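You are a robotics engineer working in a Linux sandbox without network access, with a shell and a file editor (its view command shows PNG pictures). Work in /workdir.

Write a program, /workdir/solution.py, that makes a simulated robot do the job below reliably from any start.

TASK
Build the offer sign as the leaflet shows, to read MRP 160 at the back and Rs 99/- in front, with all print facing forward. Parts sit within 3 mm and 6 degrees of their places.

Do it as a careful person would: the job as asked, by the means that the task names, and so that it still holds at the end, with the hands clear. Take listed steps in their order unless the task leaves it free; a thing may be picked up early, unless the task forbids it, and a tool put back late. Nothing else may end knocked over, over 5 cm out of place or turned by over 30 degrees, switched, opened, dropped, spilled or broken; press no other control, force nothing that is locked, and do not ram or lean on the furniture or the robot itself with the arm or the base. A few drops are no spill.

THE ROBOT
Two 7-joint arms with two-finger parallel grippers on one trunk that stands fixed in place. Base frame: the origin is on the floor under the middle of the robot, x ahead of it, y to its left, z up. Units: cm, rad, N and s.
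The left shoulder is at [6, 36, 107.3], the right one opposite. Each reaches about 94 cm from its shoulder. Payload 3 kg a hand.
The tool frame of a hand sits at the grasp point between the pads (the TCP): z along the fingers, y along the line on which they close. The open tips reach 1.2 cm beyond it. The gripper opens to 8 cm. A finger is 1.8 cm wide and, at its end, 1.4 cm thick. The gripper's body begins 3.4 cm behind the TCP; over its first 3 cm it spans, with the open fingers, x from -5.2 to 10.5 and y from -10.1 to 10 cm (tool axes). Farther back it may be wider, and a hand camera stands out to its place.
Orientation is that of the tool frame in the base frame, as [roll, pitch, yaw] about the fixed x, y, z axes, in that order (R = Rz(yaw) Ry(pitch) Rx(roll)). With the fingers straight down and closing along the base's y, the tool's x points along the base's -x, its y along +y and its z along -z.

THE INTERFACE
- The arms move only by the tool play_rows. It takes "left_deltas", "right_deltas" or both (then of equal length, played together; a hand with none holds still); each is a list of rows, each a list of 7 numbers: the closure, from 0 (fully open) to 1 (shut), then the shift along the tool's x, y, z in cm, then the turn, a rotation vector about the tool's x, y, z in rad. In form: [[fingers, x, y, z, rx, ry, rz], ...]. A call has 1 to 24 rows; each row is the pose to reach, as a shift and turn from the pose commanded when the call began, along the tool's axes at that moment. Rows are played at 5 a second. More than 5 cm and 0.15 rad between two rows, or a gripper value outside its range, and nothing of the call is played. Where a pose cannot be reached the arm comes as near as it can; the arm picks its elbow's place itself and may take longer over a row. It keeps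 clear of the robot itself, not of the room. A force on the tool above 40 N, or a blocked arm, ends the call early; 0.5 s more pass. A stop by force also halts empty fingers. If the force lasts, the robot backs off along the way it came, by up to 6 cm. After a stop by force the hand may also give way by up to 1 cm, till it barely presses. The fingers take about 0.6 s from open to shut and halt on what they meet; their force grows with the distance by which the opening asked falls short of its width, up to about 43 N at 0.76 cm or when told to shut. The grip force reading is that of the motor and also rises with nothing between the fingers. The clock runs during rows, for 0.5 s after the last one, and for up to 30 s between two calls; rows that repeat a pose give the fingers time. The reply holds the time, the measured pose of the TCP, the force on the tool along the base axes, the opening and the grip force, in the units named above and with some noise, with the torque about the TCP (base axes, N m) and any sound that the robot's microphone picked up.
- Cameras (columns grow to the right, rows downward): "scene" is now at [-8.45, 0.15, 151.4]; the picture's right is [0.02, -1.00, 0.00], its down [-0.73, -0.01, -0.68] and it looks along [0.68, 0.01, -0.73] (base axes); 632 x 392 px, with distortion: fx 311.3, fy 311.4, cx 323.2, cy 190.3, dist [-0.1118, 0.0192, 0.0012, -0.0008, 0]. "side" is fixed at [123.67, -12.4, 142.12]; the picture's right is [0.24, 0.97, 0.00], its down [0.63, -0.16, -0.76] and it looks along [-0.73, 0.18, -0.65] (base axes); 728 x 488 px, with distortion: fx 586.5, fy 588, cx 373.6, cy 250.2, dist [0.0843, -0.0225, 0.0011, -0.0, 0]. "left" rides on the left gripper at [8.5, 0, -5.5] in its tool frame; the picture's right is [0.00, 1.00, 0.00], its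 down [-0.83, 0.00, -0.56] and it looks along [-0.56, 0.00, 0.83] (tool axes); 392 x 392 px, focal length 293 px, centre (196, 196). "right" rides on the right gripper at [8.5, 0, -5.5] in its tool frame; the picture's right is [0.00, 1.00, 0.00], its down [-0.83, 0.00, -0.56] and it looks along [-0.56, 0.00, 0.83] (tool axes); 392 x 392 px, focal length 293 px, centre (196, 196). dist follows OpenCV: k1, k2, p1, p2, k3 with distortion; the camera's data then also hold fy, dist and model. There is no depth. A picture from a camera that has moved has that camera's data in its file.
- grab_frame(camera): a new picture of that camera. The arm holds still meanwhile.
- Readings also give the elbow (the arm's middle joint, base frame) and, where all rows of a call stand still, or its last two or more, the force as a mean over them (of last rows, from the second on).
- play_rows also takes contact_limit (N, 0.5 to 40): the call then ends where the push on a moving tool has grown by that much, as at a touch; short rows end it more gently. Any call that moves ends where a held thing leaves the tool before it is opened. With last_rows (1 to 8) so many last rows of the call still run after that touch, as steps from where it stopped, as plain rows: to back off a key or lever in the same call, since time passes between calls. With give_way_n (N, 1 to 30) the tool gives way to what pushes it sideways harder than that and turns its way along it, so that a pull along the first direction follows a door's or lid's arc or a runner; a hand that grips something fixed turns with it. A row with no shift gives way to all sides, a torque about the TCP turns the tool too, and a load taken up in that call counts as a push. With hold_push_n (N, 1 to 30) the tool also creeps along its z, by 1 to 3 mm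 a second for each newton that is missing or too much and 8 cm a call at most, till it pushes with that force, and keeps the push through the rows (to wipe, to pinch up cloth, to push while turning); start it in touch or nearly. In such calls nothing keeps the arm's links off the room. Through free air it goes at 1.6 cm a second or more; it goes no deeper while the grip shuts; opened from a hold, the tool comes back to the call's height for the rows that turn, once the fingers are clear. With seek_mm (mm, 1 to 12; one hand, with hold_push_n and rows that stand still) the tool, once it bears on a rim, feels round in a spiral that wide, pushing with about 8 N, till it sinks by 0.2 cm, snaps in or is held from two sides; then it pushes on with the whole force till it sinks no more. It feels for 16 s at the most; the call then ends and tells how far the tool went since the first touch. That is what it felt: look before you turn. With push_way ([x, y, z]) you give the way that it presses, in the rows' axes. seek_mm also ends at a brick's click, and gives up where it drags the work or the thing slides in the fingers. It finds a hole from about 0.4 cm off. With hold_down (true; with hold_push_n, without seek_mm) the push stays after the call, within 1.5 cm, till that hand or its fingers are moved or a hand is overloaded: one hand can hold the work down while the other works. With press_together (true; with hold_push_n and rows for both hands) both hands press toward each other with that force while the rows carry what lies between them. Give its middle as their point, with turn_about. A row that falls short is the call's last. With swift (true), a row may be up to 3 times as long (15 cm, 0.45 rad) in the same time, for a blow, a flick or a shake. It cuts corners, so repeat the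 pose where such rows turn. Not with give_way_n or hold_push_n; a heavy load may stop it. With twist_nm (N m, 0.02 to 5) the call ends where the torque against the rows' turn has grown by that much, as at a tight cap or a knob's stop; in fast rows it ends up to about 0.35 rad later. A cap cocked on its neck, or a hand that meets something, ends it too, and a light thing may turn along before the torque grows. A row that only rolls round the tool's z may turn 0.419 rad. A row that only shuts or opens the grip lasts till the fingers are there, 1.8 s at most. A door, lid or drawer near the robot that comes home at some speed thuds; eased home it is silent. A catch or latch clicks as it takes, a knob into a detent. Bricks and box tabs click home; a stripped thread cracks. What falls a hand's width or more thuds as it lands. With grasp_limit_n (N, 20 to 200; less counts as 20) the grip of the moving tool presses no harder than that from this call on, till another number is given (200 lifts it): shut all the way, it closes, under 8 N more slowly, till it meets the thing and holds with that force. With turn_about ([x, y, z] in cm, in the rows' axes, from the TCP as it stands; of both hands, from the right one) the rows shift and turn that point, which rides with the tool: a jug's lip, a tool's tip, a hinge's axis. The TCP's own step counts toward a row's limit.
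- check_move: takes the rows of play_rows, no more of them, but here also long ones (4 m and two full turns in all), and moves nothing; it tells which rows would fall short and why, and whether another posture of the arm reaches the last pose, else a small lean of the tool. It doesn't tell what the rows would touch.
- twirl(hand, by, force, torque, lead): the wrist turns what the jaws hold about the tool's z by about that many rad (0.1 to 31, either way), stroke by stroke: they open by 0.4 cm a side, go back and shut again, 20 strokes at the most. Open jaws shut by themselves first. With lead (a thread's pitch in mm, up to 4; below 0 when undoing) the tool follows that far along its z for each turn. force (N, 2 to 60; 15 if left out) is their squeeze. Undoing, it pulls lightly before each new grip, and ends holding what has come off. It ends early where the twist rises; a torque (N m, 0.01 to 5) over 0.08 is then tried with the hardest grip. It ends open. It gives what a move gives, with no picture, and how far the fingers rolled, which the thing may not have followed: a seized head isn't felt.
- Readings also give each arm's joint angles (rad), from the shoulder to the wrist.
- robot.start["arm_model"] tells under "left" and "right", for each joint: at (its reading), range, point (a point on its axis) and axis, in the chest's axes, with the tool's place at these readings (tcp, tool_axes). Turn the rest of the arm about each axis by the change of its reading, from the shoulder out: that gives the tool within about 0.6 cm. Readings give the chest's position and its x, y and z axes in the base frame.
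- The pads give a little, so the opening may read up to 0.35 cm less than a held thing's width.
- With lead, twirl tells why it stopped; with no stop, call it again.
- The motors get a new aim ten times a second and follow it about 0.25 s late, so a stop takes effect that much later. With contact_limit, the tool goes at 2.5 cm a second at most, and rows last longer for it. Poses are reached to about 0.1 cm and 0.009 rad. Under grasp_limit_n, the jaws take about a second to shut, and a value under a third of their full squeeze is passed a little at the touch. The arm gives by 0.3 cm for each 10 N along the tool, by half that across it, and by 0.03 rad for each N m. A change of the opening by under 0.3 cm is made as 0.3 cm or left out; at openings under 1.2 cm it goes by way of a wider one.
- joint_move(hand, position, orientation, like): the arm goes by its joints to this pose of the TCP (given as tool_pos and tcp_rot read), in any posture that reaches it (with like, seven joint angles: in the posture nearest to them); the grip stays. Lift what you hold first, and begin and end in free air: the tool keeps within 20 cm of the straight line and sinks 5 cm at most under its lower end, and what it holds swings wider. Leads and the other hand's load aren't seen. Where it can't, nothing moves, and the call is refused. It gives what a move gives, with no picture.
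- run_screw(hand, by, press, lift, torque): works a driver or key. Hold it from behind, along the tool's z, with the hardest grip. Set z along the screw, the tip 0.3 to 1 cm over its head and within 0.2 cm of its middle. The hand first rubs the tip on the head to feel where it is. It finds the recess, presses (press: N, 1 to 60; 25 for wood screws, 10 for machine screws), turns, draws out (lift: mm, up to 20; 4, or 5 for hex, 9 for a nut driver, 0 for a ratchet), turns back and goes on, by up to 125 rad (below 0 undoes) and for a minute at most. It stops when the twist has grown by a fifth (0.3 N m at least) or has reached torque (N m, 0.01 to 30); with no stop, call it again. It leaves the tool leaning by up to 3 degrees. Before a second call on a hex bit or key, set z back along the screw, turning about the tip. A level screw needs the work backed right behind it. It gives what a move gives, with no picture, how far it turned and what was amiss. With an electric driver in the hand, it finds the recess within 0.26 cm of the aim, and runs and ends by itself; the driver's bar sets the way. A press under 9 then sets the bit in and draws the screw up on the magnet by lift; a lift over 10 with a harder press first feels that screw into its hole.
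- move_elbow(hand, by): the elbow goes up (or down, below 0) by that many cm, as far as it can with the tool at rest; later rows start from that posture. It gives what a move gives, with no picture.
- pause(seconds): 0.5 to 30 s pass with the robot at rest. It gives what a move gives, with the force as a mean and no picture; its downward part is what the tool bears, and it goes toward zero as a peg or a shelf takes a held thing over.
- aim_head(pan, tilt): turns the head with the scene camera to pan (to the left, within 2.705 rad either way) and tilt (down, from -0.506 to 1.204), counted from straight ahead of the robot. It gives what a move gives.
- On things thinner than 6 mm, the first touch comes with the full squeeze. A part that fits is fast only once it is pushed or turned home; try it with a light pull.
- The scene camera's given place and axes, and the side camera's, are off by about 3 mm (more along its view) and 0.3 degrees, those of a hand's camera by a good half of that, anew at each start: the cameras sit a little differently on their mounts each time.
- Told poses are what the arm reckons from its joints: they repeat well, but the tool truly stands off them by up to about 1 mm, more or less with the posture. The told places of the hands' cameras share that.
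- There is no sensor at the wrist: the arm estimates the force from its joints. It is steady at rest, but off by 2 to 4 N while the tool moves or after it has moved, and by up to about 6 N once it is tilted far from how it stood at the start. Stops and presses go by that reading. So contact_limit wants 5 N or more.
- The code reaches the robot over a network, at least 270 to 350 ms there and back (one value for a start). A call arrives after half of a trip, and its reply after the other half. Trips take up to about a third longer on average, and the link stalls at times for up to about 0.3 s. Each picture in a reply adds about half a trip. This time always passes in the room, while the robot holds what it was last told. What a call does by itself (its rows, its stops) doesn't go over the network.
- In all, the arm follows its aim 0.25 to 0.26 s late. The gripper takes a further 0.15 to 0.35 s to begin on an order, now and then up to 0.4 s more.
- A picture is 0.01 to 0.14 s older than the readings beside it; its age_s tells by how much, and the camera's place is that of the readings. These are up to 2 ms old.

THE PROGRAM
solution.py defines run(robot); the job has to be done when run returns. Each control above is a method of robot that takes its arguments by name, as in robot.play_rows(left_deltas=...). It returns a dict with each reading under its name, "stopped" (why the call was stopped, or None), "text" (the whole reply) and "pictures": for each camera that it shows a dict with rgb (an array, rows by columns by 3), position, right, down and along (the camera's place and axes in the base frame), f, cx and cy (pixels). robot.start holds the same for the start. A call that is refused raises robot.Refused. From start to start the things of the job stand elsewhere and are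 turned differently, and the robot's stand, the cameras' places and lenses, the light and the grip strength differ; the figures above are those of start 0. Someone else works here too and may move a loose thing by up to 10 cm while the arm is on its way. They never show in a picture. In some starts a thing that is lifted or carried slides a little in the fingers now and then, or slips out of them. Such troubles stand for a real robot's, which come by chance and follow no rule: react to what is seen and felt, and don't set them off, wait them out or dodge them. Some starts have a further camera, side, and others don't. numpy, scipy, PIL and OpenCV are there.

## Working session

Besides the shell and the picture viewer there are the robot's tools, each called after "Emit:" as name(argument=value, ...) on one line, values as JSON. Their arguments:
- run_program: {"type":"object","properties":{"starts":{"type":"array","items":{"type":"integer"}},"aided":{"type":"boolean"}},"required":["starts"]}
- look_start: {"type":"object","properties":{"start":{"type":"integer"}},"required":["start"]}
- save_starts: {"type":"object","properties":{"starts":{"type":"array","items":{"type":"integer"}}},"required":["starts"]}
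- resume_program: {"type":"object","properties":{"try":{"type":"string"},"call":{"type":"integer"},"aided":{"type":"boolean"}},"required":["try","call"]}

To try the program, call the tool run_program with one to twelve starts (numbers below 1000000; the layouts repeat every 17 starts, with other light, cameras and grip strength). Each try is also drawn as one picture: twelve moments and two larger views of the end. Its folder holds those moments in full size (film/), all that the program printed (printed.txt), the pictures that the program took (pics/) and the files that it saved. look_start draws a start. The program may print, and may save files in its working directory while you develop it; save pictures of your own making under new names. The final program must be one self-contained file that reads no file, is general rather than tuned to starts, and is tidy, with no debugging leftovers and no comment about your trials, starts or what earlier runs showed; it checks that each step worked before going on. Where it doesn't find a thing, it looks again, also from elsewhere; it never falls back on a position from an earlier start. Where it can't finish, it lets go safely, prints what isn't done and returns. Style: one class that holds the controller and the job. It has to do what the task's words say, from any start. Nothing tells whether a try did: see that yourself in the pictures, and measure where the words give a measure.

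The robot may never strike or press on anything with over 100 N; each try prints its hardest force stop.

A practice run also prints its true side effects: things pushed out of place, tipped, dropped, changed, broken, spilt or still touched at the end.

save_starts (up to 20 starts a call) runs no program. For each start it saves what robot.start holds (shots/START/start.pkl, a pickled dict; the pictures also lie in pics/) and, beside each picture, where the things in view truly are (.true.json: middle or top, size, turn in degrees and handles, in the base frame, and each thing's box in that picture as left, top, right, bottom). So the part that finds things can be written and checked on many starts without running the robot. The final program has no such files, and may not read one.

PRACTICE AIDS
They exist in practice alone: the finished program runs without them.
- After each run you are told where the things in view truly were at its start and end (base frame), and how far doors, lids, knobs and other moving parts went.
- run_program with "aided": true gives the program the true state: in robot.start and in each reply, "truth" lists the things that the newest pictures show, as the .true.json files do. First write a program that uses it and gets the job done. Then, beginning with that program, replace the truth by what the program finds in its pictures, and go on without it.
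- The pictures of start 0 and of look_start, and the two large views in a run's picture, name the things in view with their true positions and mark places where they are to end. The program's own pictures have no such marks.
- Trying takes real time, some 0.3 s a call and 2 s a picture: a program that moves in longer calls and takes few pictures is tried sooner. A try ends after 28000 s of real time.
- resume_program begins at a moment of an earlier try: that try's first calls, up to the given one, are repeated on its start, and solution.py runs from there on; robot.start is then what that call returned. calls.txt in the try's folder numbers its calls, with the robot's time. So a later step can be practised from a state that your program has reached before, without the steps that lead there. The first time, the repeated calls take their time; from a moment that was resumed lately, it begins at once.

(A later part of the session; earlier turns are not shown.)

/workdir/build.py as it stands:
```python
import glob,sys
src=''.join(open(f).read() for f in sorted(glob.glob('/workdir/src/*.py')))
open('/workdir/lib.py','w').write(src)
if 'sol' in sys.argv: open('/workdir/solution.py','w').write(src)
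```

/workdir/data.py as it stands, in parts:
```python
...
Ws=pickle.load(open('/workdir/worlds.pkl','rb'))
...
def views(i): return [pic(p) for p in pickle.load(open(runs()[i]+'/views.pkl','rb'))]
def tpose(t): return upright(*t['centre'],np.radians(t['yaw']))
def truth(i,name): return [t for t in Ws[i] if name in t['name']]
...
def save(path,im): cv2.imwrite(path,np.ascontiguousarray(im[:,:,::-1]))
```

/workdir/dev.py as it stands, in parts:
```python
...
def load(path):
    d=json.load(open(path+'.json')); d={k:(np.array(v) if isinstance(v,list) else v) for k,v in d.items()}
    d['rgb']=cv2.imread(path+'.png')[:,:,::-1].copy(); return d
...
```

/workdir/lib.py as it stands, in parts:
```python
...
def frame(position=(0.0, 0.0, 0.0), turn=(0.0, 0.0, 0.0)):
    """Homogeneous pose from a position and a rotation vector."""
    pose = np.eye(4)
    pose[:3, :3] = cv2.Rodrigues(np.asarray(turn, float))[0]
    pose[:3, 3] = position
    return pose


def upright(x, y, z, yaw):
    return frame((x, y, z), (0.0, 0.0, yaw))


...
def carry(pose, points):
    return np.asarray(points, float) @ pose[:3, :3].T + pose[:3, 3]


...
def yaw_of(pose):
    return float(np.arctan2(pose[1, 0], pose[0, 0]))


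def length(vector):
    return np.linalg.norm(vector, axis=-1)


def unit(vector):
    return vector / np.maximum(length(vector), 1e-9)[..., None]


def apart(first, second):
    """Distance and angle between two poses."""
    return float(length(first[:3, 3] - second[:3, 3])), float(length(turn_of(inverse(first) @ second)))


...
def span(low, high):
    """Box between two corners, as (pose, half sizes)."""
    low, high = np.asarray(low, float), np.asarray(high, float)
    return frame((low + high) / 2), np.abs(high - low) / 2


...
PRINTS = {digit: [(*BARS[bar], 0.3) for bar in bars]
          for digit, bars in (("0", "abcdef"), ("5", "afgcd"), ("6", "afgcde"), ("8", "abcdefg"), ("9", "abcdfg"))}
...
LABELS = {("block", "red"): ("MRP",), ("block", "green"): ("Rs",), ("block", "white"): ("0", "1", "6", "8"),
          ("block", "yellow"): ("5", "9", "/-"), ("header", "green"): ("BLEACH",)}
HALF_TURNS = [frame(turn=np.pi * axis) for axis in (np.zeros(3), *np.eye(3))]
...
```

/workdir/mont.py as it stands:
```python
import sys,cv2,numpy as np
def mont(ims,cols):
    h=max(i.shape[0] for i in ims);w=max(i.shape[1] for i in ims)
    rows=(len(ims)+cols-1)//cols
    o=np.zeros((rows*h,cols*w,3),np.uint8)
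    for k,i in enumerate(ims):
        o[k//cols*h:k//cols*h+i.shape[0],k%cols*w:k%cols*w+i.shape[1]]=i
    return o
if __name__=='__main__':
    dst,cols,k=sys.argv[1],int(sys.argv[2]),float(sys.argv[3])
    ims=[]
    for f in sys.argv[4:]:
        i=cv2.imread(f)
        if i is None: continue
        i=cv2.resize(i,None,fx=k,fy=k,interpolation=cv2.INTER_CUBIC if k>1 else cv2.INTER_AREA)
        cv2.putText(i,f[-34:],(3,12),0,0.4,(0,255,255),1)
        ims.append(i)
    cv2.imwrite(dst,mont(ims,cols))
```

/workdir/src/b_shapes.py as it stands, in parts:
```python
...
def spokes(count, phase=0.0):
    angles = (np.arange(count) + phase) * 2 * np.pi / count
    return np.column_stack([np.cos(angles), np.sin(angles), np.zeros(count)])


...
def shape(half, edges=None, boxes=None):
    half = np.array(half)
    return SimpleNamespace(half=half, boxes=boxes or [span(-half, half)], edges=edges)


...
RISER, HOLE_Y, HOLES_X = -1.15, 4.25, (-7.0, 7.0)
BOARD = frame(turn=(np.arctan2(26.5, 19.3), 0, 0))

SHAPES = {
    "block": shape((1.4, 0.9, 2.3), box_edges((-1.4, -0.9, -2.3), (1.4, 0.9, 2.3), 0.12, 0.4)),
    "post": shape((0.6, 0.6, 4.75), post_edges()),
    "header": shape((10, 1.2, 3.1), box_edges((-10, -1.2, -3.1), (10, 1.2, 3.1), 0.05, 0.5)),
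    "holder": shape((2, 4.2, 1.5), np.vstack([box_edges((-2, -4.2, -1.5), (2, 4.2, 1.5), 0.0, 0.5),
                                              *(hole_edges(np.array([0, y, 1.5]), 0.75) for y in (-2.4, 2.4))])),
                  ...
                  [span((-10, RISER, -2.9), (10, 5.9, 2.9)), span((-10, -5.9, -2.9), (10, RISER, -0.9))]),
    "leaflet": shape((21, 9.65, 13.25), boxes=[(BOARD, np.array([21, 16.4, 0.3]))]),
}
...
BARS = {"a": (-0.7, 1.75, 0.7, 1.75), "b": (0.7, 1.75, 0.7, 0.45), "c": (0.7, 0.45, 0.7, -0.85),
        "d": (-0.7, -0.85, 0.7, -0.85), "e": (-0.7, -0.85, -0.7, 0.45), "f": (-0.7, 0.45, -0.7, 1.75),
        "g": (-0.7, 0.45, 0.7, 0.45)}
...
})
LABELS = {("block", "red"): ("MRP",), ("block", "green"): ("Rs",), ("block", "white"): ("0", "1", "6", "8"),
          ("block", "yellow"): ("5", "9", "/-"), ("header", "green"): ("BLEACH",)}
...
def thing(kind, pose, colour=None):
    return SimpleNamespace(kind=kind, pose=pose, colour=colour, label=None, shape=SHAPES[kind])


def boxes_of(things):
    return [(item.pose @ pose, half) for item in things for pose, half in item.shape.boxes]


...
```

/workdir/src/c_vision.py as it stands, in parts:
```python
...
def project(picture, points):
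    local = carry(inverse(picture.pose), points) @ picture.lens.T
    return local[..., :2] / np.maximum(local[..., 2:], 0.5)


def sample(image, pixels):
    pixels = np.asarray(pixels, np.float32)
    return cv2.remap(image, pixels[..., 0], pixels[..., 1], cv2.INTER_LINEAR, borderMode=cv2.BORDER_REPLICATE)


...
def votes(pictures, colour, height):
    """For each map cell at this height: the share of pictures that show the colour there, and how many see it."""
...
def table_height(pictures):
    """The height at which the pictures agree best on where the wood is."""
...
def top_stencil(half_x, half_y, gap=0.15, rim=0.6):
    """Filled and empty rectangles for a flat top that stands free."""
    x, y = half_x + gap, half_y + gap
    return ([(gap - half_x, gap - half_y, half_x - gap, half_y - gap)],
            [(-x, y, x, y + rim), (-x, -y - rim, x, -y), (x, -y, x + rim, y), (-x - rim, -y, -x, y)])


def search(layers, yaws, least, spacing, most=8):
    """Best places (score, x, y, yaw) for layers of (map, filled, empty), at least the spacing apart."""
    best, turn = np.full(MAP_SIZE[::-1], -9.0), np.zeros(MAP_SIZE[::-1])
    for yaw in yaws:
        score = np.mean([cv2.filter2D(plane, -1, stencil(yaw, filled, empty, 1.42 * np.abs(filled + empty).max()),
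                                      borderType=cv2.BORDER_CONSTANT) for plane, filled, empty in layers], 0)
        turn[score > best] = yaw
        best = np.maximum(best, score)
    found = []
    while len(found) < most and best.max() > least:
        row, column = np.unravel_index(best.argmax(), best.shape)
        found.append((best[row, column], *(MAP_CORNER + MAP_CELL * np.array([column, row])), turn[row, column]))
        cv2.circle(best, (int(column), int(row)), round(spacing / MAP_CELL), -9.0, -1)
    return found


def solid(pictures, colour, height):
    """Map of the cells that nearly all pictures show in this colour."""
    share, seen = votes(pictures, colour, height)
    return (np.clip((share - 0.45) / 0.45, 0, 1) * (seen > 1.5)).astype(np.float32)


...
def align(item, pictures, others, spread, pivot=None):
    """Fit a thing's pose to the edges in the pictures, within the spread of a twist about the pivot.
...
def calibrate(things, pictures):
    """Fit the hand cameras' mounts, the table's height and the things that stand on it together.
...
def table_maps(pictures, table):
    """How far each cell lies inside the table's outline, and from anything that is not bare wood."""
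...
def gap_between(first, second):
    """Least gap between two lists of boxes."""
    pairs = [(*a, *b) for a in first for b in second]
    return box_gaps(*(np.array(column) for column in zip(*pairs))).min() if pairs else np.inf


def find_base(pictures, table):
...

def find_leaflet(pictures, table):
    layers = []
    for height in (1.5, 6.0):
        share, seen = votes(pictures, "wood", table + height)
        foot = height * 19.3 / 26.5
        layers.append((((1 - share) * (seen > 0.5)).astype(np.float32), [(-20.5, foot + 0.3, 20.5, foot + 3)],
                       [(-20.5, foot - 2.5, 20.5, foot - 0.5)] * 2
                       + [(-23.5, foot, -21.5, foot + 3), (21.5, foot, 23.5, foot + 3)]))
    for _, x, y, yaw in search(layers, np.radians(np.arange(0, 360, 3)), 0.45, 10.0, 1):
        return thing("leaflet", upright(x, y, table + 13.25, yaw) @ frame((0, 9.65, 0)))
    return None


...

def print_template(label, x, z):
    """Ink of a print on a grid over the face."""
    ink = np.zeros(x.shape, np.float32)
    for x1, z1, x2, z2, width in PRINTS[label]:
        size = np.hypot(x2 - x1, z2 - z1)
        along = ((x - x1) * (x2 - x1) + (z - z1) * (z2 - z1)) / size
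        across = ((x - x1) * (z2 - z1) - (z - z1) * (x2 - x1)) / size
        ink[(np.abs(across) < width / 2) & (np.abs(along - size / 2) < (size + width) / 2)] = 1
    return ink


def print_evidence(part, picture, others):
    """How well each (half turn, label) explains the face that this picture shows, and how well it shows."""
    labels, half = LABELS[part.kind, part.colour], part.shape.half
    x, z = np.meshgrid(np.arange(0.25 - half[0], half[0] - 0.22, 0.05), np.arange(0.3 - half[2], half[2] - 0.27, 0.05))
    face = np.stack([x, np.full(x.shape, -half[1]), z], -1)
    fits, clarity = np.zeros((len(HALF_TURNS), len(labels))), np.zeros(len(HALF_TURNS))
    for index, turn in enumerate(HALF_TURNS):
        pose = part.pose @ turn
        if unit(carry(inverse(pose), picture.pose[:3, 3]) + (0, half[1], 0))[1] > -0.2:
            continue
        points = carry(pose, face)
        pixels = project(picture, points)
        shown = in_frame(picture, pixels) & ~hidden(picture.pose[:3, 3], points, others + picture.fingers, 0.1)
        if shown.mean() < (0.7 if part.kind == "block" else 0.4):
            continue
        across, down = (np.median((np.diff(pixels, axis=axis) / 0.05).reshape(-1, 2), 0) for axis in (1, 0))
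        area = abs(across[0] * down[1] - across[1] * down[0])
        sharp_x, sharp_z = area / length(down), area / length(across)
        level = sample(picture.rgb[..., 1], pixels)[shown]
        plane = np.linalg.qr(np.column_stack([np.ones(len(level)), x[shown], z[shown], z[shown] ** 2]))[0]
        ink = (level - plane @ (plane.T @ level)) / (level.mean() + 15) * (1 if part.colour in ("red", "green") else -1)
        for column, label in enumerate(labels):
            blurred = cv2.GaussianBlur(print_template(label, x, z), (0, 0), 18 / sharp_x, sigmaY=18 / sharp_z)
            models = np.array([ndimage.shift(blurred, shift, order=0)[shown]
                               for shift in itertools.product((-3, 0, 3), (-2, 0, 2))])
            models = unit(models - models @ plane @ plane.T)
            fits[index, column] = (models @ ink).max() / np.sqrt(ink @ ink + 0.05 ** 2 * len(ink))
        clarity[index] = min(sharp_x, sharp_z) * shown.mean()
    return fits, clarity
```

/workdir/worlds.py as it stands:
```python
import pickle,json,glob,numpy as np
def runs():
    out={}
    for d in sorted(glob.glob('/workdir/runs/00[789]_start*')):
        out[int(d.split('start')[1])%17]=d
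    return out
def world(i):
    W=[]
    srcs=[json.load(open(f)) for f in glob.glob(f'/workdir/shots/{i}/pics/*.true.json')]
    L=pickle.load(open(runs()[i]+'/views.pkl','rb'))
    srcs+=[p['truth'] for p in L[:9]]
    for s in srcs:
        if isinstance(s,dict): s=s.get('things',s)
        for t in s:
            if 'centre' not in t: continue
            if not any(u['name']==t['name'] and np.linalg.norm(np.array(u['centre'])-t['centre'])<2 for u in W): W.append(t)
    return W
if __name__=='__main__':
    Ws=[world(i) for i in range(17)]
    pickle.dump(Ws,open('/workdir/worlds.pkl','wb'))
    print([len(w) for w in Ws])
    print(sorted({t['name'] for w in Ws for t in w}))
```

View /workdir/v/a.png

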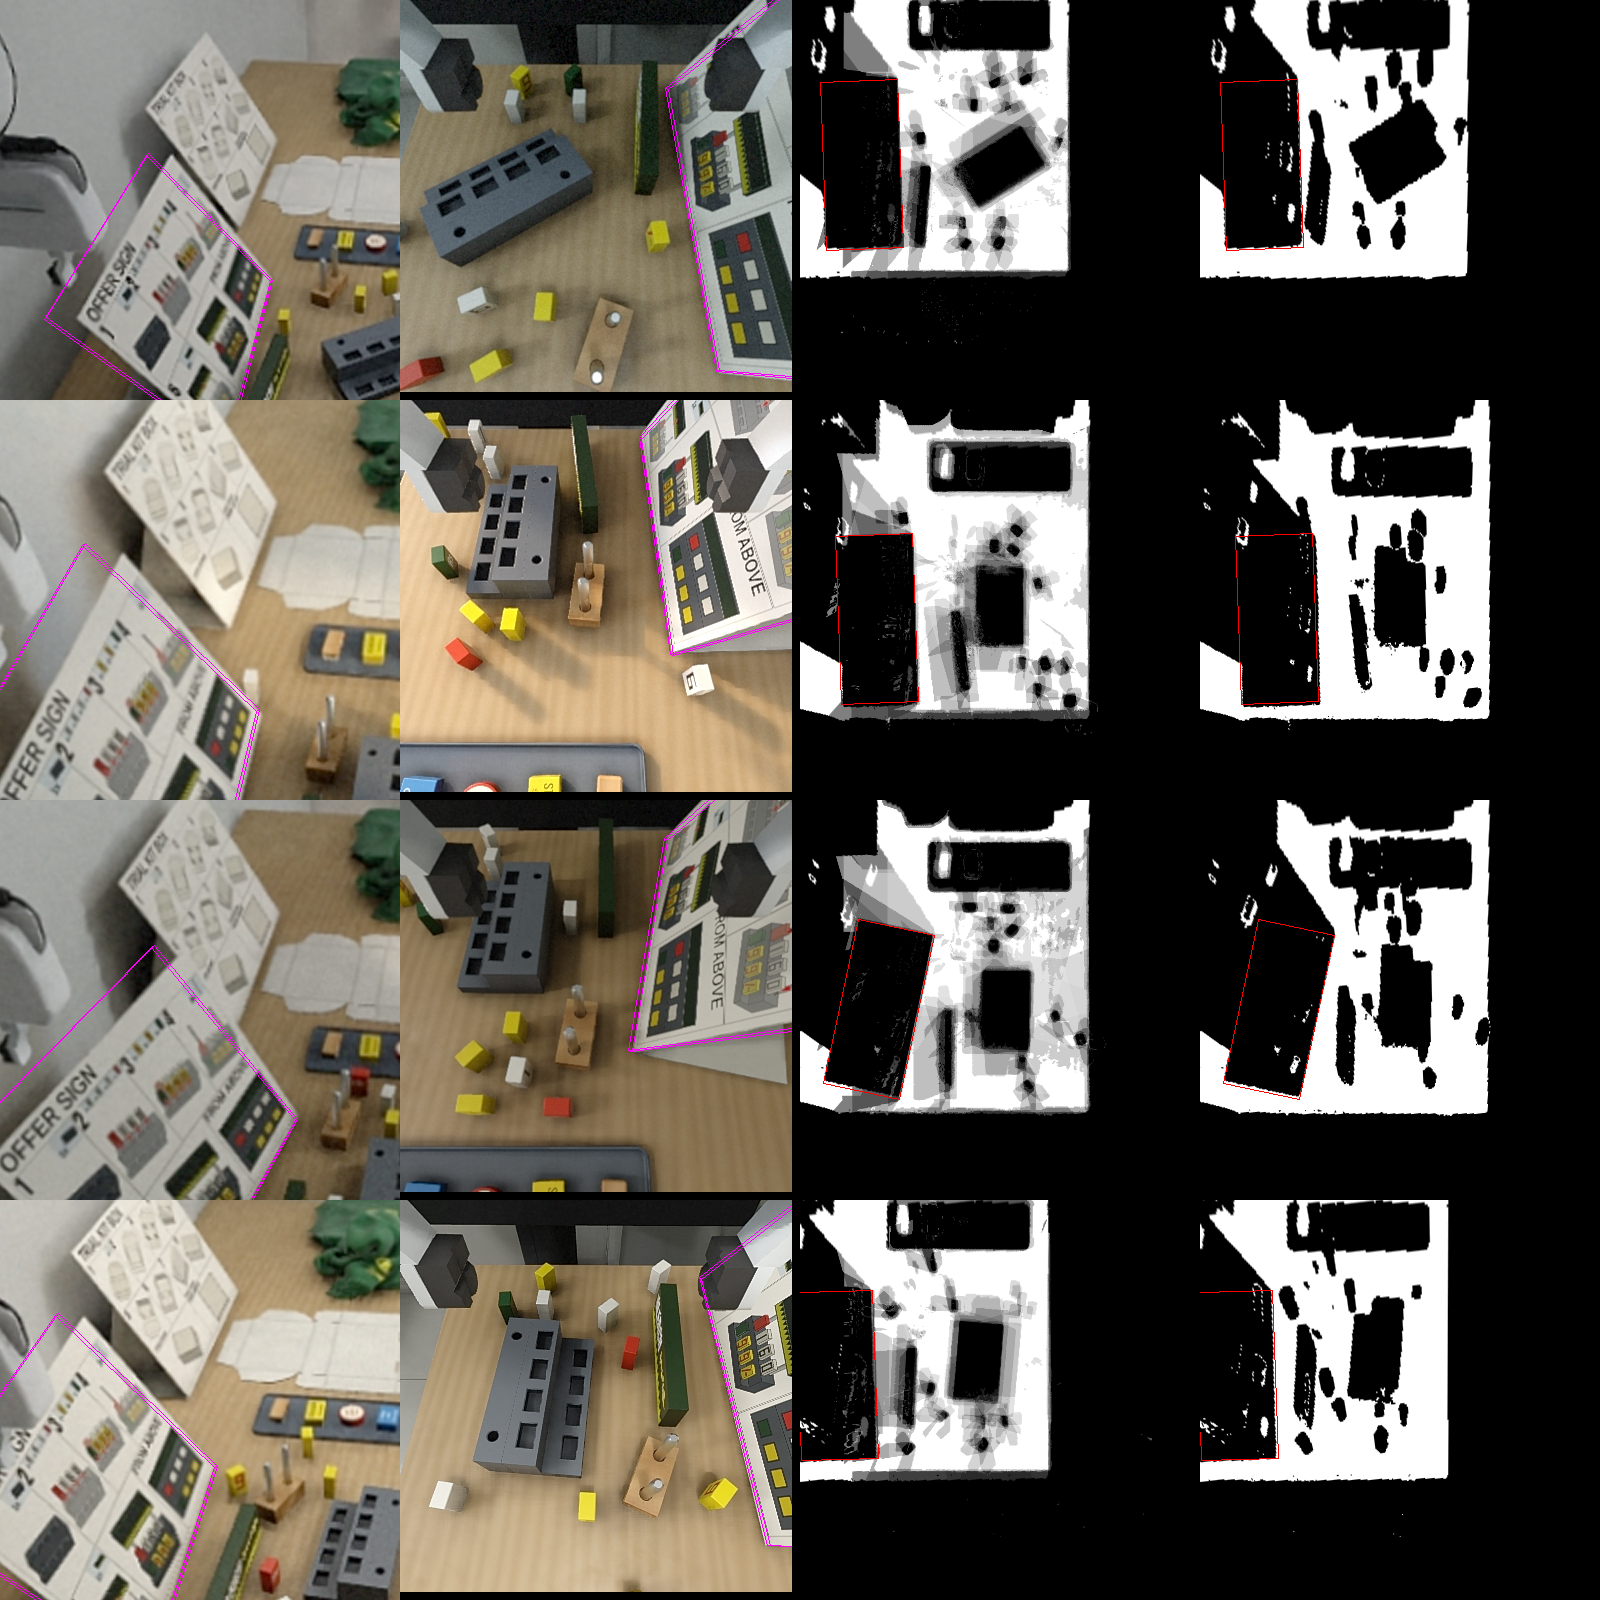

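```bash
cd /workdir && python3 - <<'E'
import re
s=open('src/c_vision.py').read()
a=s.index('def find_leaflet'); b=s.index('def print_template')
s=s[:a]+'''def find_leaflet(table, inside, bare):
    covered = np.where(bare > 0, -1, inside > 0).astype(np.float32)
    around = [(-20.5, -2.5, 20.5, -0.3)] * 2 + [(-23.5, 0, -21.3, 6), (21.3, 0, 23.5, 6)]
    layer = (covered, [(-20.7, 0.3, 20.7, 2.5), (-20.7, 2.5, 20.7, 16)], around)
    for _, x, y, yaw in search([layer], np.radians(np.arange(0, 360, 2)), 1.2, 10.0, 1):
        return thing("leaflet", upright(x, y, table + 13.25, yaw) @ frame((0, 9.65, 0)))
    return None


def find_parts(pictures, kind, colour, rests, floors, allowed, known):
    """Parts of one kind and colour that rest in one of these attitudes on one of these heights, best first."""
    places = []
    for rest, floor in itertools.product(rests, floors):
        half = np.abs(rest[:3, :3]) @ SHAPES[kind].half
        layer = (solid(pictures, colour, floor + 2 * half[2]), *top_stencil(*half[:2]))
        yaws = np.arange(0, np.pi, min(0.13, 0.3 / half[:2].max())) if half[0] != half[1] else [0.0]
        places += [(score, upright(x, y, floor + half[2], yaw) @ rest)
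                   for score, x, y, yaw in search([layer], yaws, 0.35, 1.5 * half[:2].min(), 10, allowed)]
    found = []
    for score, pose in sorted(places, key=lambda place: -place[0]):
        part = thing(kind, pose, colour)
        if gap_between(boxes_of([part]), boxes_of(known + found)) < -0.4:
            continue
        spread = (0.2, 0.2, 0.05, 0.002, 0.002, 0.2 / part.shape.half[:2].max())
        part.quality = align(part, pictures, boxes_of(known + found), spread)
        part.score = score
        found += [part] if part.quality > 0.3 else []
    return found


def find_holder(pictures, posts, table, others):
    """The holder under these posts, or None; with a single post it may lie to any side."""
    fits = []
    for post in posts:
        foot = post.pose[:2, 3]
        mates = [mate.pose[:2, 3] - foot for mate in posts if abs(length(mate.pose[:2, 3] - foot) - 4.8) < 0.6]
        for way in mates or spokes(16)[:, :2]:
            holder = thing("holder", upright(*(foot + 2.4 * unit(way)), table + 1.5, np.arctan2(-way[0], way[1])))
            spread = (0.1, 0.1, 0.05, 0.002, 0.002, 0.12)
            fits.append((align(holder, pictures, others, spread, post.pose), holder))
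    quality, holder = max(fits, key=lambda fit: fit[0], default=(0, None))
    if holder: holder.quality = quality
    return holder if quality > 0.3 else None


'''+s[b:]
s=s.replace('def search(layers, yaws, least, spacing, most=8):','def search(layers, yaws, least, spacing, most, allowed=True):').replace('    found = []\n    while len(found) < most','    found, best = [], np.where(allowed, best, -9.0)\n    while len(found) < most')
open('src/c_vision.py','w').write(s)
s=open('src/b_shapes.py').read()
s=s.replace('BOARD = frame(turn=(np.arctan2(26.5, 19.3), 0, 0))','BOARD = frame((0, -2.6, 0), (1.08, 0, 0))')
s=s.replace('boxes=[(BOARD, np.array([21, 16.4, 0.3]))]),','boxes=[(BOARD, np.array([21, 15.0, 0.3])),\n                                              span((-21, -9.65, -13.25), (21, 9.65, -12.75))]),')
open('src/b_shapes.py','w').write(s)
E
python3 build.py && cat > t2.py <<'E'
from data import *
from mont import mont
import time,sys
out={}
for i in range(17):
    V=views(i); P=V[1:9]; t0=time.time()
    h=table_height(P); base=find_base(P,h)
    h=base.pose[2,3]-2.9
    m,rise=calibrate([base],P); h+=rise
    inside,room=table_maps(V[:9],h)
    leaf=find_leaflet(h,inside,room); t=truth(i,'leaflet')[0]
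    s='%d leaf %s'%(i,leaf and (leaf.pose[:2,3]-t['centre'][:2],round(np.degrees(yaw_of(leaf.pose))-t['yaw']+180)%360-180))
    known=[base]; base.t=truth(i,'base')[0]; lo=[1,1]
    for kind,col,floor in(('header','green',0),('block','red',0),('block','green',0),('block','yellow',0),('block','white',0),('post','grey',.6)):
        F=find_parts(P,kind,col,[np.eye(4)],[h+floor],inside>0 if kind!='post' else room>0,known+[leaf])
        T=[t for t in Ws[i] if kind in t['name'] and (kind!='block' or col in t['name']) and 'holder' not in t['name']]; n=0
        for f in F:
            d=[length(f.pose[:2,3]-t['centre'][:2]) for t in T]; k=np.argmin(d)
            ok=d[k]<0.5; n+=ok
            if not ok and f.quality>.5: s+=' %s(%d,%d)%.2f/%.2f'%(col[0],*f.pose[:2,3],f.score,f.quality)
            if ok: known.append(f); f.t=T[k]; lo[kind=='post']=min(lo[kind=='post'],f.quality)
        if n<len(T): s+=' MISSING '+col
    H=find_holder(P,[f for f in known if f.kind=='post'],h,boxes_of(known)); H.t=truth(i,'holder')[0]
    H1=find_holder(P,[f for f in known if f.kind=='post'][:1],h,boxes_of(known)); known.append(H)
    s+=' low %.2f %.2f holder %.2f one %.2f'%(*lo,H.quality,apart(H.pose,H1.pose)[0])
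    e0=np.array([f.pose[:3,3]-f.t['centre'] for f in known])
    m2,rise=calibrate(known,P); h+=rise
    e=np.array([f.pose[:3,3]-f.t['centre'] for f in known])
    print(s,'| table %.2f'%h,'mean',e0.mean(0)[:2],e.mean(0)[:2],'max %.2f'%length(e[:,:2]).max(),'t %.0f'%(time.time()-t0))
    out[i]=(h,{k:m[k]@m2[k] for k in m},known,leaf)
pickle.dump(out,open('found.pkl','wb'))
E
python3 t2.py
```

```text
0 leaf (array([0.46, 0.14]), 0) y(95,13)0.65/0.64 low 0.74 0.62 holder 0.76 one 0.00 | table 74.10 mean [ 0.02 -0.04] [ 0.01 -0.06] max 0.22 t 9
1 leaf (array([-0.08, -0.1 ]), 0) y(85,8)0.61/0.58 low 0.86 0.64 holder 0.97 one 0.00 | table 73.98 mean [-0.04 -0.04] [-0.02 -0.03] max 0.08 t 9
2 leaf (array([ 0.73, -0.22]), -1) y(96,13)0.63/0.56 low 0.86 0.65 holder 0.93 one 0.01 | table 74.13 mean [ 0.15 -0.13] [ 0.15 -0.14] max 0.31 t 9
3 leaf (array([ 0.34, -0.36]), 0) low 0.83 0.54 holder 0.91 one 0.01 | table 74.21 mean [-0.06 -0.16] [-0.06 -0.15] max 0.30 t 9
4 leaf (array([ 0.37, -0.07]), -1) low 0.90 0.64 holder 0.96 one 0.00 | table 73.95 mean [-0.01  0.02] [-0.01  0.01] max 0.10 t 9
5 leaf (array([0.14, 0.04]), -2) y(95,14)0.66/0.69 low 0.91 0.59 holder 0.97 one 0.00 | table 73.92 mean [-0.05  0.09] [-0.05  0.09] max 0.17 t 9
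6 leaf (array([0.33, 0.48]), -1) y(90,14)0.65/0.62 w(90,7)0.72/0.54 low 0.91 0.69 holder 0.91 one 0.00 | table 73.88 mean [-0.14  0.13] [-0.14  0.12] max 0.26 t 10
7 leaf (array([ 0.04, -0.06]), -2) low 0.85 0.58 holder 0.93 one 0.00 | table 74.00 mean [ 0.09 -0.03] [ 0.09 -0.03] max 0.18 t 10
8 leaf (array([-0.09,  0.24]), 0) y(91,9)0.65/0.77 low 0.90 0.64 holder 0.92 one 0.00 | table 73.71 mean [0.08 0.01] [0.08 0.  ] max 0.20 t 11
9 leaf (array([ 41.45, -29.3 ]), -92) y(29,-14)0.64/0.53 y(48,24)0.37/0.62 MISSING yellow low 0.89 0.65 holder 0.91 one 0.00 | table 74.11 mean [-0.07 -0.  ] [-0.07 -0.01] max 0.23 t 10
10 leaf (array([0.29, 0.14]), 0) y(96,9)0.39/0.51 low 0.83 0.57 holder 0.87 one 0.02 | table 73.98 mean [-0.    0.03] [-0.    0.04] max 0.23 t 11
11 leaf (array([-0.12,  0.03]), 1) y(91,9)0.65/0.53 low 0.78 0.64 holder 0.94 one 0.00 | table 73.88 mean [-0.07  0.04] [-0.04  0.04] max 0.29 t 11
12 leaf (array([ 40.9, -29.9]), -86) g(43,26)0.48/0.52 y(46,26)0.44/0.57 low 0.87 0.57 holder 0.90 one 0.00 | table 73.88 mean [-0.06 -0.07] [-0.05 -0.06] max 0.16 t 11
13 leaf (array([-0.09, -0.01]), 0) low 0.80 0.56 holder 0.91 one 0.00 | table 73.90 mean [-0.02  0.  ] [-0.02  0.01] max 0.18 t 13
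14 leaf (array([-0.1 , -0.25]), 0) y(95,13)0.63/0.67 low 0.84 0.63 holder 0.89 one 0.01 | table 74.06 mean [-0.12 -0.06] [-0.12 -0.05] max 0.23 t 11
15 leaf (array([0.31, 0.09]), 0) MISSING grey low 0.83 0.63 holder 0.88 one 0.00 | table 74.03 mean [ 0.07 -0.09] [ 0.06 -0.08] max 0.21 t 12
16 leaf (array([0.31, 0.09]), 1) y(94,9)0.65/0.51 g(49,27)0.70/0.54 low 0.89 0.60 holder 0.96 one 0.00 | table 74.11 mean [-0.09 -0.1 ] [-0.08 -0.09] max 0.19 t 11
```

```bash
cd /workdir && python3 - <<'E'
s=open('src/c_vision.py').read()
a=s.index('def find_leaflet'); b=s.index('def find_parts')
s=s[:a]+'''def find_leaflet(pictures, table, inside, bare):
    covered = np.where(bare > 0, -1, inside > 0).astype(np.float32)
    around = [(-20.5, -2.5, 20.5, -0.3)] * 2 + [(-23.5, 0, -21.3, 6), (21.3, 0, 23.5, 6)]
    layers = [(covered, [(-20.7, 0.3, 20.7, 2.5), (-20.7, 2.5, 20.7, 16)], around),
              (votes(pictures, "white", table + 1.0)[0], [(-20.7, 0.3, 20.7, 1.2)], [])]
    for _, x, y, yaw in search(layers, np.radians(np.arange(0, 360, 2)), 0.75, 10.0, 1):
        return thing("leaflet", upright(x, y, table + 13.25, yaw) @ frame((0, 9.65, 0)))
    return None


'''+s[b:]
open('src/c_vision.py','w').write(s)
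E
python3 build.py && cat > t4.py <<'E'
from data import *
import time
out=pickle.load(open('found.pkl','rb'))
LAB={'one':'1','six':'6','zero':'0','eight':'8','nine':'9','five':'5','stroke':'/-','red':'MRP','green':'Rs','header':'BLEACH'}
rows=[]
for i in range(17):
    h,m,known,leaf=out[i]; V=views(i); P=V[1:9]
    for p in P: p.pose=p.pose@m[p.camera]
    inside,room=table_maps(V[:9],h); leaf=find_leaflet(V[:9],h,inside,room); t=truth(i,'leaflet')[0]
    if length(leaf.pose[:2,3]-t['centre'][:2])>1: print('LEAF',i,leaf.pose[:2,3],t)
    t0=time.time()
    for f in known:
        if f.kind not in('block','header'): continue
        lab=[v for k,v in LAB.items() if k in f.t['name']][0]; labs=LABELS[f.kind,f.colour]
        k=int(np.argmin([apart(f.pose@T,tpose(f.t))[1] for T in HALF_TURNS]))
        E=[print_evidence(f,p,boxes_of(o for o in known+[leaf] if o is not f)) for p in P]
        rows.append((i,lab,k,labs.index(lab),E))
print(time.time()-t0)
pickle.dump(rows,open('glyph.pkl','wb'))
E
python3 t4.py; cat > t5.py <<'E'
import pickle,numpy as np
np.set_printoptions(precision=2,suppress=True,linewidth=200)
rows=pickle.load(open('glyph.pkl','rb'))
for lab in sorted({r[1] for r in rows}):
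    T=[];B=[]
    for i,l,k,c,E in rows:
        if l!=lab: continue
        for F,C in E:
            if C[k]>0: G=F.copy(); G[k,c]=0; T.append((C[k],F[k,c],G.max()))
            elif C.max()>0: B.append((C.max(),F.max()))
    T=np.array(T);B=np.array(B)
    print(lab.ljust(6),' '.join('c%d-%d n%d true %s d %s |'%(a,b,m.sum(),np.percentile(T[m,1],[5,50]),np.percentile(T[m,1]-T[m,2],[5,50])) for a,b in((0,3),(3,5),(5,20)) for m in [(T[:,0]>=a)&(T[:,0]<b)] if m.any()),'blank',np.percentile(B[:,1],[50,95,100]))
res=[]
for i,l,k,c,E in rows:
    L=0
    for F,C in E: L=L+(np.minimum(C/6,1)**2)[:,None]*(-np.log(1-np.clip(F,0,.97)**2)-0.25)
    o=np.sort(L.ravel())[::-1]; ok=L[k,c]==o[0]; res.append((ok,o[0],o[0]-o[1],i,l))
print('wrong',[(i,l,round(a,2),round(b,2)) for ok,a,b,i,l in res if not ok])
print('weak',[(i,l,round(a,2),round(b,2)) for ok,a,b,i,l in res if ok and (a<.3 or b<.15)],len(res))
E
python3 t5.py | sed 's/np.float64//g'
```

```text
2.826688766479492
/-     c0-3 n16 true [0.53 0.79] d [0.05 0.47] | c3-5 n20 true [0.81 0.89] d [0.51 0.63] | c5-20 n1 true [0.9 0.9] d [0.53 0.53] | blank [0.12 0.24 0.25]
0      c0-3 n10 true [0.65 0.84] d [-0.01  0.02] | c3-5 n20 true [0.8  0.89] d [0.02 0.04] | c5-20 n5 true [0.87 0.89] d [0.04 0.05] | blank [0.18 0.29 0.43]
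1      c0-3 n12 true [0.79 0.88] d [0.17 0.19] | c3-5 n24 true [0.87 0.92] d [0.2  0.23] | blank [0.19 0.33 0.39]
5      c0-3 n18 true [0.5  0.79] d [0.01 0.1 ] | c3-5 n28 true [0.81 0.9 ] d [0.07 0.1 ] | blank [0.14 0.2  0.24]
6      c0-3 n10 true [0.57 0.83] d [0.   0.08] | c3-5 n12 true [0.82 0.9 ] d [0.06 0.08] | c5-20 n1 true [0.75 0.75] d [0.07 0.07] | blank [0.16 0.39 0.43]
8      c0-3 n9 true [0.45 0.8 ] d [0.04 0.08] | c3-5 n22 true [0.76 0.89] d [0.08 0.09] | blank [0.18 0.43 0.53]
9      c0-3 n22 true [0.53 0.85] d [0.07 0.12] | c3-5 n36 true [0.8  0.89] d [0.05 0.12] | c5-20 n4 true [0.89 0.91] d [0.08 0.11] | blank [0.13 0.32 0.48]
BLEACH c0-3 n13 true [0.45 0.65] d [0.42 0.65] | c3-5 n19 true [0.59 0.65] d [0.59 0.65] | c5-20 n4 true [0.66 0.67] d [0.66 0.67] | blank [0.05 0.14 0.14]
MRP    c0-3 n13 true [0.53 0.78] d [0.53 0.78] | c3-5 n27 true [0.6  0.87] d [0.6  0.87] | c5-20 n4 true [0.88 0.92] d [0.88 0.92] | blank [0.16 0.46 0.52]
Rs     c0-3 n9 true [0.59 0.73] d [0.35 0.42] | c3-5 n26 true [0.6  0.77] d [0.33 0.5 ] | c5-20 n2 true [0.75 0.79] d [0.49 0.5 ] | blank [0.13 0.26 0.44]
wrong [(0, '0', (0.22), (0.0)), (13, '6', (0.02), (0.01))]
weak [(0, '9', (0.0), (0.0)), (0, '6', (0.0), (0.0)), (0, '1', (0.0), (0.0)), (1, 'Rs', (0.1), (0.11)), (1, '/-', (0.0), (0.0)), (2, 'BLEACH', (0.05), (0.05)), (2, 'MRP', (0.19), (0.23)), (2, 'Rs', (0.0), (0.0)), (2, '/-', (0.0), (0.0)), (2, '0', (0.27), (0.04)), (3, 'BLEACH', (0.17), (0.26)), (3, '6', (0.29), (0.12)), (3, '0', (0.53), (0.14)), (4, 'BLEACH', (0.29), (0.33)), (4, '9', (0.1), (0.05)), (4, '9', (0.0), (0.0)), (4, '6', (0.0), (0.0)), (5, 'MRP', (0.25), (0.33)), (5, 'Rs', (0.15), (0.18)), (6, 'BLEACH', (0.23), (0.23)), (6, '0', (0.63), (0.14)), (7, '/-', (0.22), (0.25)), (7, '6', (0.0), (0.0)), (8, 'BLEACH',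 (0.05), (0.1)), (8, 'MRP', (0.28), (0.37)), (8, 'Rs', (0.28), (0.28)), (8, '9', (0.0), (0.0)), (8, '9', (0.0), (0.0)), (8, '/-', (0.27), (0.31)), (8, '8', (0.29), (0.1)), (9, 'BLEACH', (0.29), (0.32)), (9, 'MRP', (0.06), (0.13)), (9, '0', (0.0), (0.0)), (10, '6', (0.0), (0.0)), (10, '8', (0.36), (0.13)), (11, 'BLEACH', (0.0), (0.0)), (11, '9', (0.0), (0.0)), (11, '6', (0.38), (0.12)), (11, '0', (0.84), (0.11)), (12, 'BLEACH', (0.0), (0.0)), (12, 'Rs', (0.0), (0.0)), (13, 'Rs', (0.0), (0.0)), (13, '8', (0.33), (0.14)), (14, '1', (0.25), (0.17)), (15, '/-', (0.0), (0.0)), (15, '6', (0.21), (0.07)), (15, '0', (0.28), (0.09)), (16, 'BLEACH', (0.23), (0.26)), (16, 'MRP', (0.0), (0.0)), (16, '9', (0.16), (0.08)), (16, '6', (0.04), (0.02))] 186
```

```bash
cd /workdir && cat > t6.py <<'E'
from data import *
from mont import mont
out=pickle.load(open('found.pkl','rb'))
LAB={'one':'1','six':'6','zero':'0','eight':'8','nine':'9','five':'5','stroke':'/-','red':'MRP','green':'Rs','header':'BLEACH'}
A={}
for i in range(17):
    h,m,known,leaf=out[i]; V=views(i); P=V[1:]
    for p in P: p.pose=p.pose@m[p.camera]
    for f in known:
        if f.kind not in('block','header'): continue
        lab=[v for k,v in LAB.items() if k in f.t['name']][0]
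        k=int(np.argmin([apart(f.pose@T,tpose(f.t))[1] for T in HALF_TURNS])); f.pose=f.pose@HALF_TURNS[k]
        hh=f.shape.half; s=0.02 if f.kind=='block' else 0.04
        x,z=np.meshgrid(np.arange(-hh[0],hh[0]+.001,s),np.arange(hh[2],-hh[2]-.001,-s))
        for j,p in enumerate(P[:10]):
            if j==9: continue
            oth=boxes_of(o for o in known if o is not f); keep=f.pose
            F,C=print_evidence(f,p,oth)
            if C[0]>3.8:
                align(f,[p],oth,(.1,.1,.05,.002,.002,.01))
                g=sample(p.rgb[...,1],project(p,carry(f.pose,np.stack([x,0*x-hh[1],z],-1)))); A.setdefault(lab,[]).append(g/g.mean()); f.pose=keep
                A[lab+'_xz']=(x,z)
ims=[]
for lab in PRINTS:
    g=np.median(A[lab],0); x,z=A[lab+'_xz']; im=np.repeat((255*(g/g.max())**.8).astype(np.uint8)[...,None],3,2)
    t=print_template(lab,x,z)>0; e=t&~ndimage.binary_erosion(t); im2=im.copy(); im2[e]=(255,0,0); ims.append(np.vstack([im,im2]))
a=mont(ims[:-1],9); save('v/a.png',cv2.resize(mont([a,ims[-1]],1)[:a.shape[0]+ims[-1].shape[0]],None,fx=1.4,fy=1.4))
E
python3 t6.py
```

```text
(no output)
```

View /workdir/v/a.png

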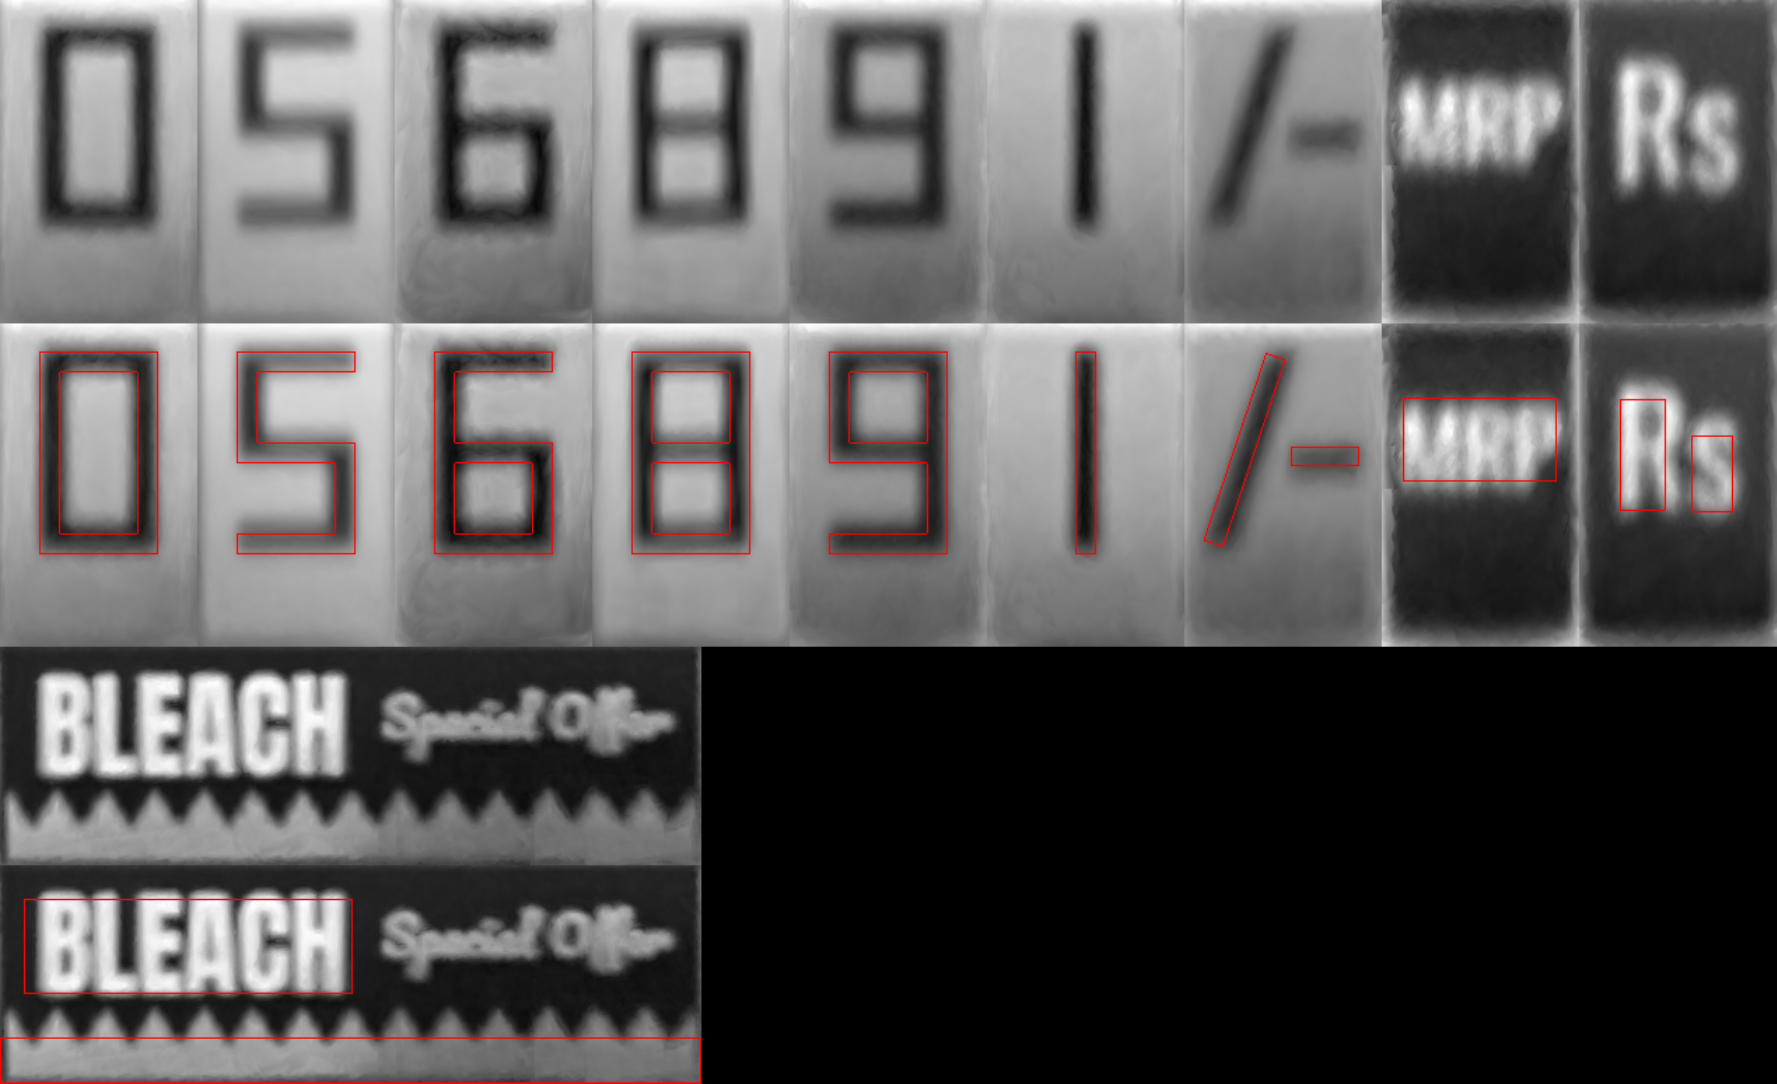

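```bash
cd /workdir && python3 - <<'E'
s=open('src/b_shapes.py').read()
a=s.index('BARS = '); b=s.index('LABELS = ')
s=s[:a]+'''BARS = {"a": (-0.65, 1.78, 0.65, 1.78), "b": (0.65, 1.78, 0.65, 0.52), "c": (0.65, 0.52, 0.65, -0.74),
        "d": (-0.65, -0.74, 0.65, -0.74), "e": (-0.65, -0.74, -0.65, 0.52), "f": (-0.65, 0.52, -0.65, 1.78),
        "g": (-0.65, 0.52, 0.65, 0.52)}
PRINTS = {digit: [(*BARS[bar], 0.3) for bar in bars]
          for digit, bars in (("0", "abcdef"), ("5", "afgcd"), ("6", "afgcde"), ("8", "abcdefg"), ("9", "abcdfg"))}
PRINTS.update({
    "1": [(0, 1.78, 0, -0.74, 0.3)],
    "/-": [(-0.85, -0.7, -0.07, 1.72, 0.3), (0.28, 0.35, 0.95, 0.35, 0.3)],
    "MRP": [(-0.5, 0.55, 0.5, 0.55, 1.2)],
    "Rs": [(-0.45, 0.0, -0.45, 1.0, 0.75), (0.5, -0.1, 0.5, 0.5, 0.6)],
    "BLEACH": [(-7.5, 0.9, -1.5, 0.9, 2.8), (1.5, 1.0, 8.5, 1.0, 0.8), (-10, -2.5, 10, -2.5, 2.0)],
})
'''+s[b:]
open('src/b_shapes.py','w').write(s)
s=open('src/c_vision.py').read()
s=s.replace(', z[shown] ** 2]',']').replace('18 / sharp_x, sigmaY=18 / sharp_z','15 / sharp_x, sigmaY=15 / sharp_z').replace('(-3, 0, 3), (-2, 0, 2)','(-3, -1, 1, 3), (-2, -1, 0, 1, 2)').replace('ndimage.shift(blurred, shift, order=0)','np.roll(blurred, shift, (0, 1))')
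open('src/c_vision.py','w').write(s)
E
python3 build.py; python3 t4.py;python3 t5.py | sed 's/np.float64//g' | cut -c1-260
```

```text
2.7283473014831543
/-     c0-3 n16 true [0.54 0.85] d [0.09 0.5 ] | c3-5 n20 true [0.84 0.9 ] d [0.5  0.62] | c5-20 n1 true [0.84 0.84] d [0.5 0.5] | blank [0.11 0.21 0.21]
0      c0-3 n10 true [0.68 0.87] d [0.02 0.06] | c3-5 n20 true [0.87 0.93] d [0.05 0.08] | c5-20 n5 true [0.91 0.91] d [0.08 0.1 ] | blank [0.15 0.35 0.45]
1      c0-3 n12 true [0.81 0.9 ] d [0.2  0.24] | c3-5 n24 true [0.89 0.93] d [0.26 0.28] | blank [0.14 0.32 0.39]
5      c0-3 n18 true [0.58 0.84] d [0.05 0.1 ] | c3-5 n28 true [0.88 0.92] d [0.07 0.1 ] | blank [0.12 0.22 0.31]
6      c0-3 n10 true [0.67 0.85] d [0.   0.08] | c3-5 n12 true [0.86 0.9 ] d [0.06 0.08] | c5-20 n1 true [0.85 0.85] d [0.08 0.08] | blank [0.1  0.44 0.54]
8      c0-3 n9 true [0.57 0.85] d [0.03 0.06] | c3-5 n22 true [0.8  0.93] d [0.04 0.06] | blank [0.12 0.45 0.46]
9      c0-3 n22 true [0.61 0.87] d [0.05 0.11] | c3-5 n36 true [0.83 0.91] d [0.05 0.11] | c5-20 n4 true [0.91 0.92] d [0.07 0.1 ] | blank [0.1  0.32 0.4 ]
BLEACH c0-3 n13 true [0.47 0.72] d [0.47 0.72] | c3-5 n19 true [0.65 0.71] d [0.65 0.71] | c5-20 n4 true [0.76 0.78] d [0.76 0.78] | blank [0.04 0.17 0.29]
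MRP    c0-3 n13 true [0.63 0.82] d [0.41 0.78] | c3-5 n27 true [0.66 0.9 ] d [0.66 0.9 ] | c5-20 n4 true [0.92 0.94] d [0.9  0.94] | blank [0.13 0.34 0.37]
Rs     c0-3 n9 true [0.64 0.84] d [0.25 0.39] | c3-5 n26 true [0.7  0.86] d [0.32 0.45] | c5-20 n2 true [0.84 0.87] d [0.45 0.45] | blank [0.12 0.38 0.4 ]
wrong [(13, '6', (0.04), (0.01))]
weak [(0, '9', (0.0), (0.0)), (0, '6', (0.0), (0.0)), (0, '0', (0.29), (0.05)), (0, '1', (0.0), (0.0)), (1, 'Rs', (0.18), (0.18)), (1, '/-', (0.0), (0.0)), (1, '8', (0.49), (0.14)), (2, 'BLEACH', (0.09), (0.09)), (2, 'MRP', (0.2), (0.24)), (2, 'Rs', (0.0), (0.
```

```bash
cd /workdir && grep -v REL runs/009_start28/log.txt | cut -c1-190 | sed -n 11,32p; python3 - <<'E'
import re,glob,numpy as np
R=[]
for f in glob.glob('/workdir/runs/00[89]*/log.txt'):
    for l in open(f):
        m=re.search(r'q \[(.*?)\] ik \[(.*?)\]',l)
        if m: R.append((l[0]=='r',*map(float,m.group(1).split()),*map(float,m.group(2).split())))
R=np.array(R); r=R[R[:,0]==1]
for lo in np.arange(-3.75,2.1,.5):
    m=(r[:,14]>=lo)&(r[:,14]<lo+.5)
    if m.any(): print('ik q7 %.2f'%lo,m.sum(),'q3',np.percentile(r[m,3],[0,50,100]).round(2),'q7',np.percentile(r[m,7],[0,50,100]).round(2))
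E
```

```text
left t 46.4 trav [ 72.49  14.   105.21] err [ 0.   -0.06  0.02] [ 0.    -0.001 -0.002] q [-0.04  0.44  0.44  1.6  -0.28  1.   -2.66] ik [ 0.33  0.4   0.    1.61 -0.06  0.98 -2.78]
left t 53.3 trav [ 30.  36. 118.] err [-0.02 -0.07 -0.02] [-0.001 -0.002  0.007] q [-0.49 -1.11  0.29  2.6   0.26  1.63 -0.33] ik [-0.   -1.04  0.    2.61 -0.    1.57 -0.  ]
right t 56.4 trav [ 45.5 -11.4  91. ] err [0.01 0.02 0.  ] [-0.004  0.001 -0.005] q [-1.12 -0.28  1.71  2.49  0.46  0.67  0.95] ik [0.56 0.03 0.   2.51 0.   0.6  1.27]
right t 67.6 trav [57.8  2.1 91. ] err [ 0.02 -0.05 -0.06] [-0.004 -0.002 -0.002] q [-1.8  -0.64  2.35  1.82  0.56  0.92  0.29] ik [0.63 0.47 0.   1.85 0.   0.82 0.63]
right t 71.6 trav [ 45.5 -11.4  91. ] err [-0.05 -0.02  0.02] [ 0.001 -0.004 -0.   ] q [-1.13 -0.22  1.72  2.5   0.37  0.64  1.01] ik [0.56 0.03 0.   2.51 0.   0.6  1.27]
   >> play_rows ['stops so far: 1, the hardest at 40 N', 'stopped in row 3 (right hand): the force on the tool passed its limit at 40 N (the readings are from after the stop); the commanded 
   >> play_rows ['stops so far: 1, the hardest at 40 N']
   >> play_rows ['stops so far: 1, the hardest at 40 N']
ik q7 -2.75 15 q3 [0.29 0.39 0.5 ] q7 [-2.59 -2.56 -2.52]
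ik q7 -1.75 14 q3 [0.48 0.62 1.31] q7 [-1.61 -1.23 -0.96]
ik q7 -1.25 38 q3 [0.   0.2  0.96] q7 [-1.12 -0.94 -0.49]
ik q7 -0.75 10 q3 [0.55 0.97 1.15] q7 [-0.59 -0.18 -0.04]
ik q7 -0.25 40 q3 [-0.18  0.23  1.19] q7 [-0.4  -0.02  0.43]
ik q7 0.25 72 q3 [0.15 0.48 2.35] q7 [-0.04  0.78  1.06]
ik q7 0.75 6 q3 [0.06 0.4  1.25] q7 [0.32 0.96 1.28]
ik q7 1.25 14 q3 [0.38 0.68 1.72] q7 [0.88 1.56 1.73]
```

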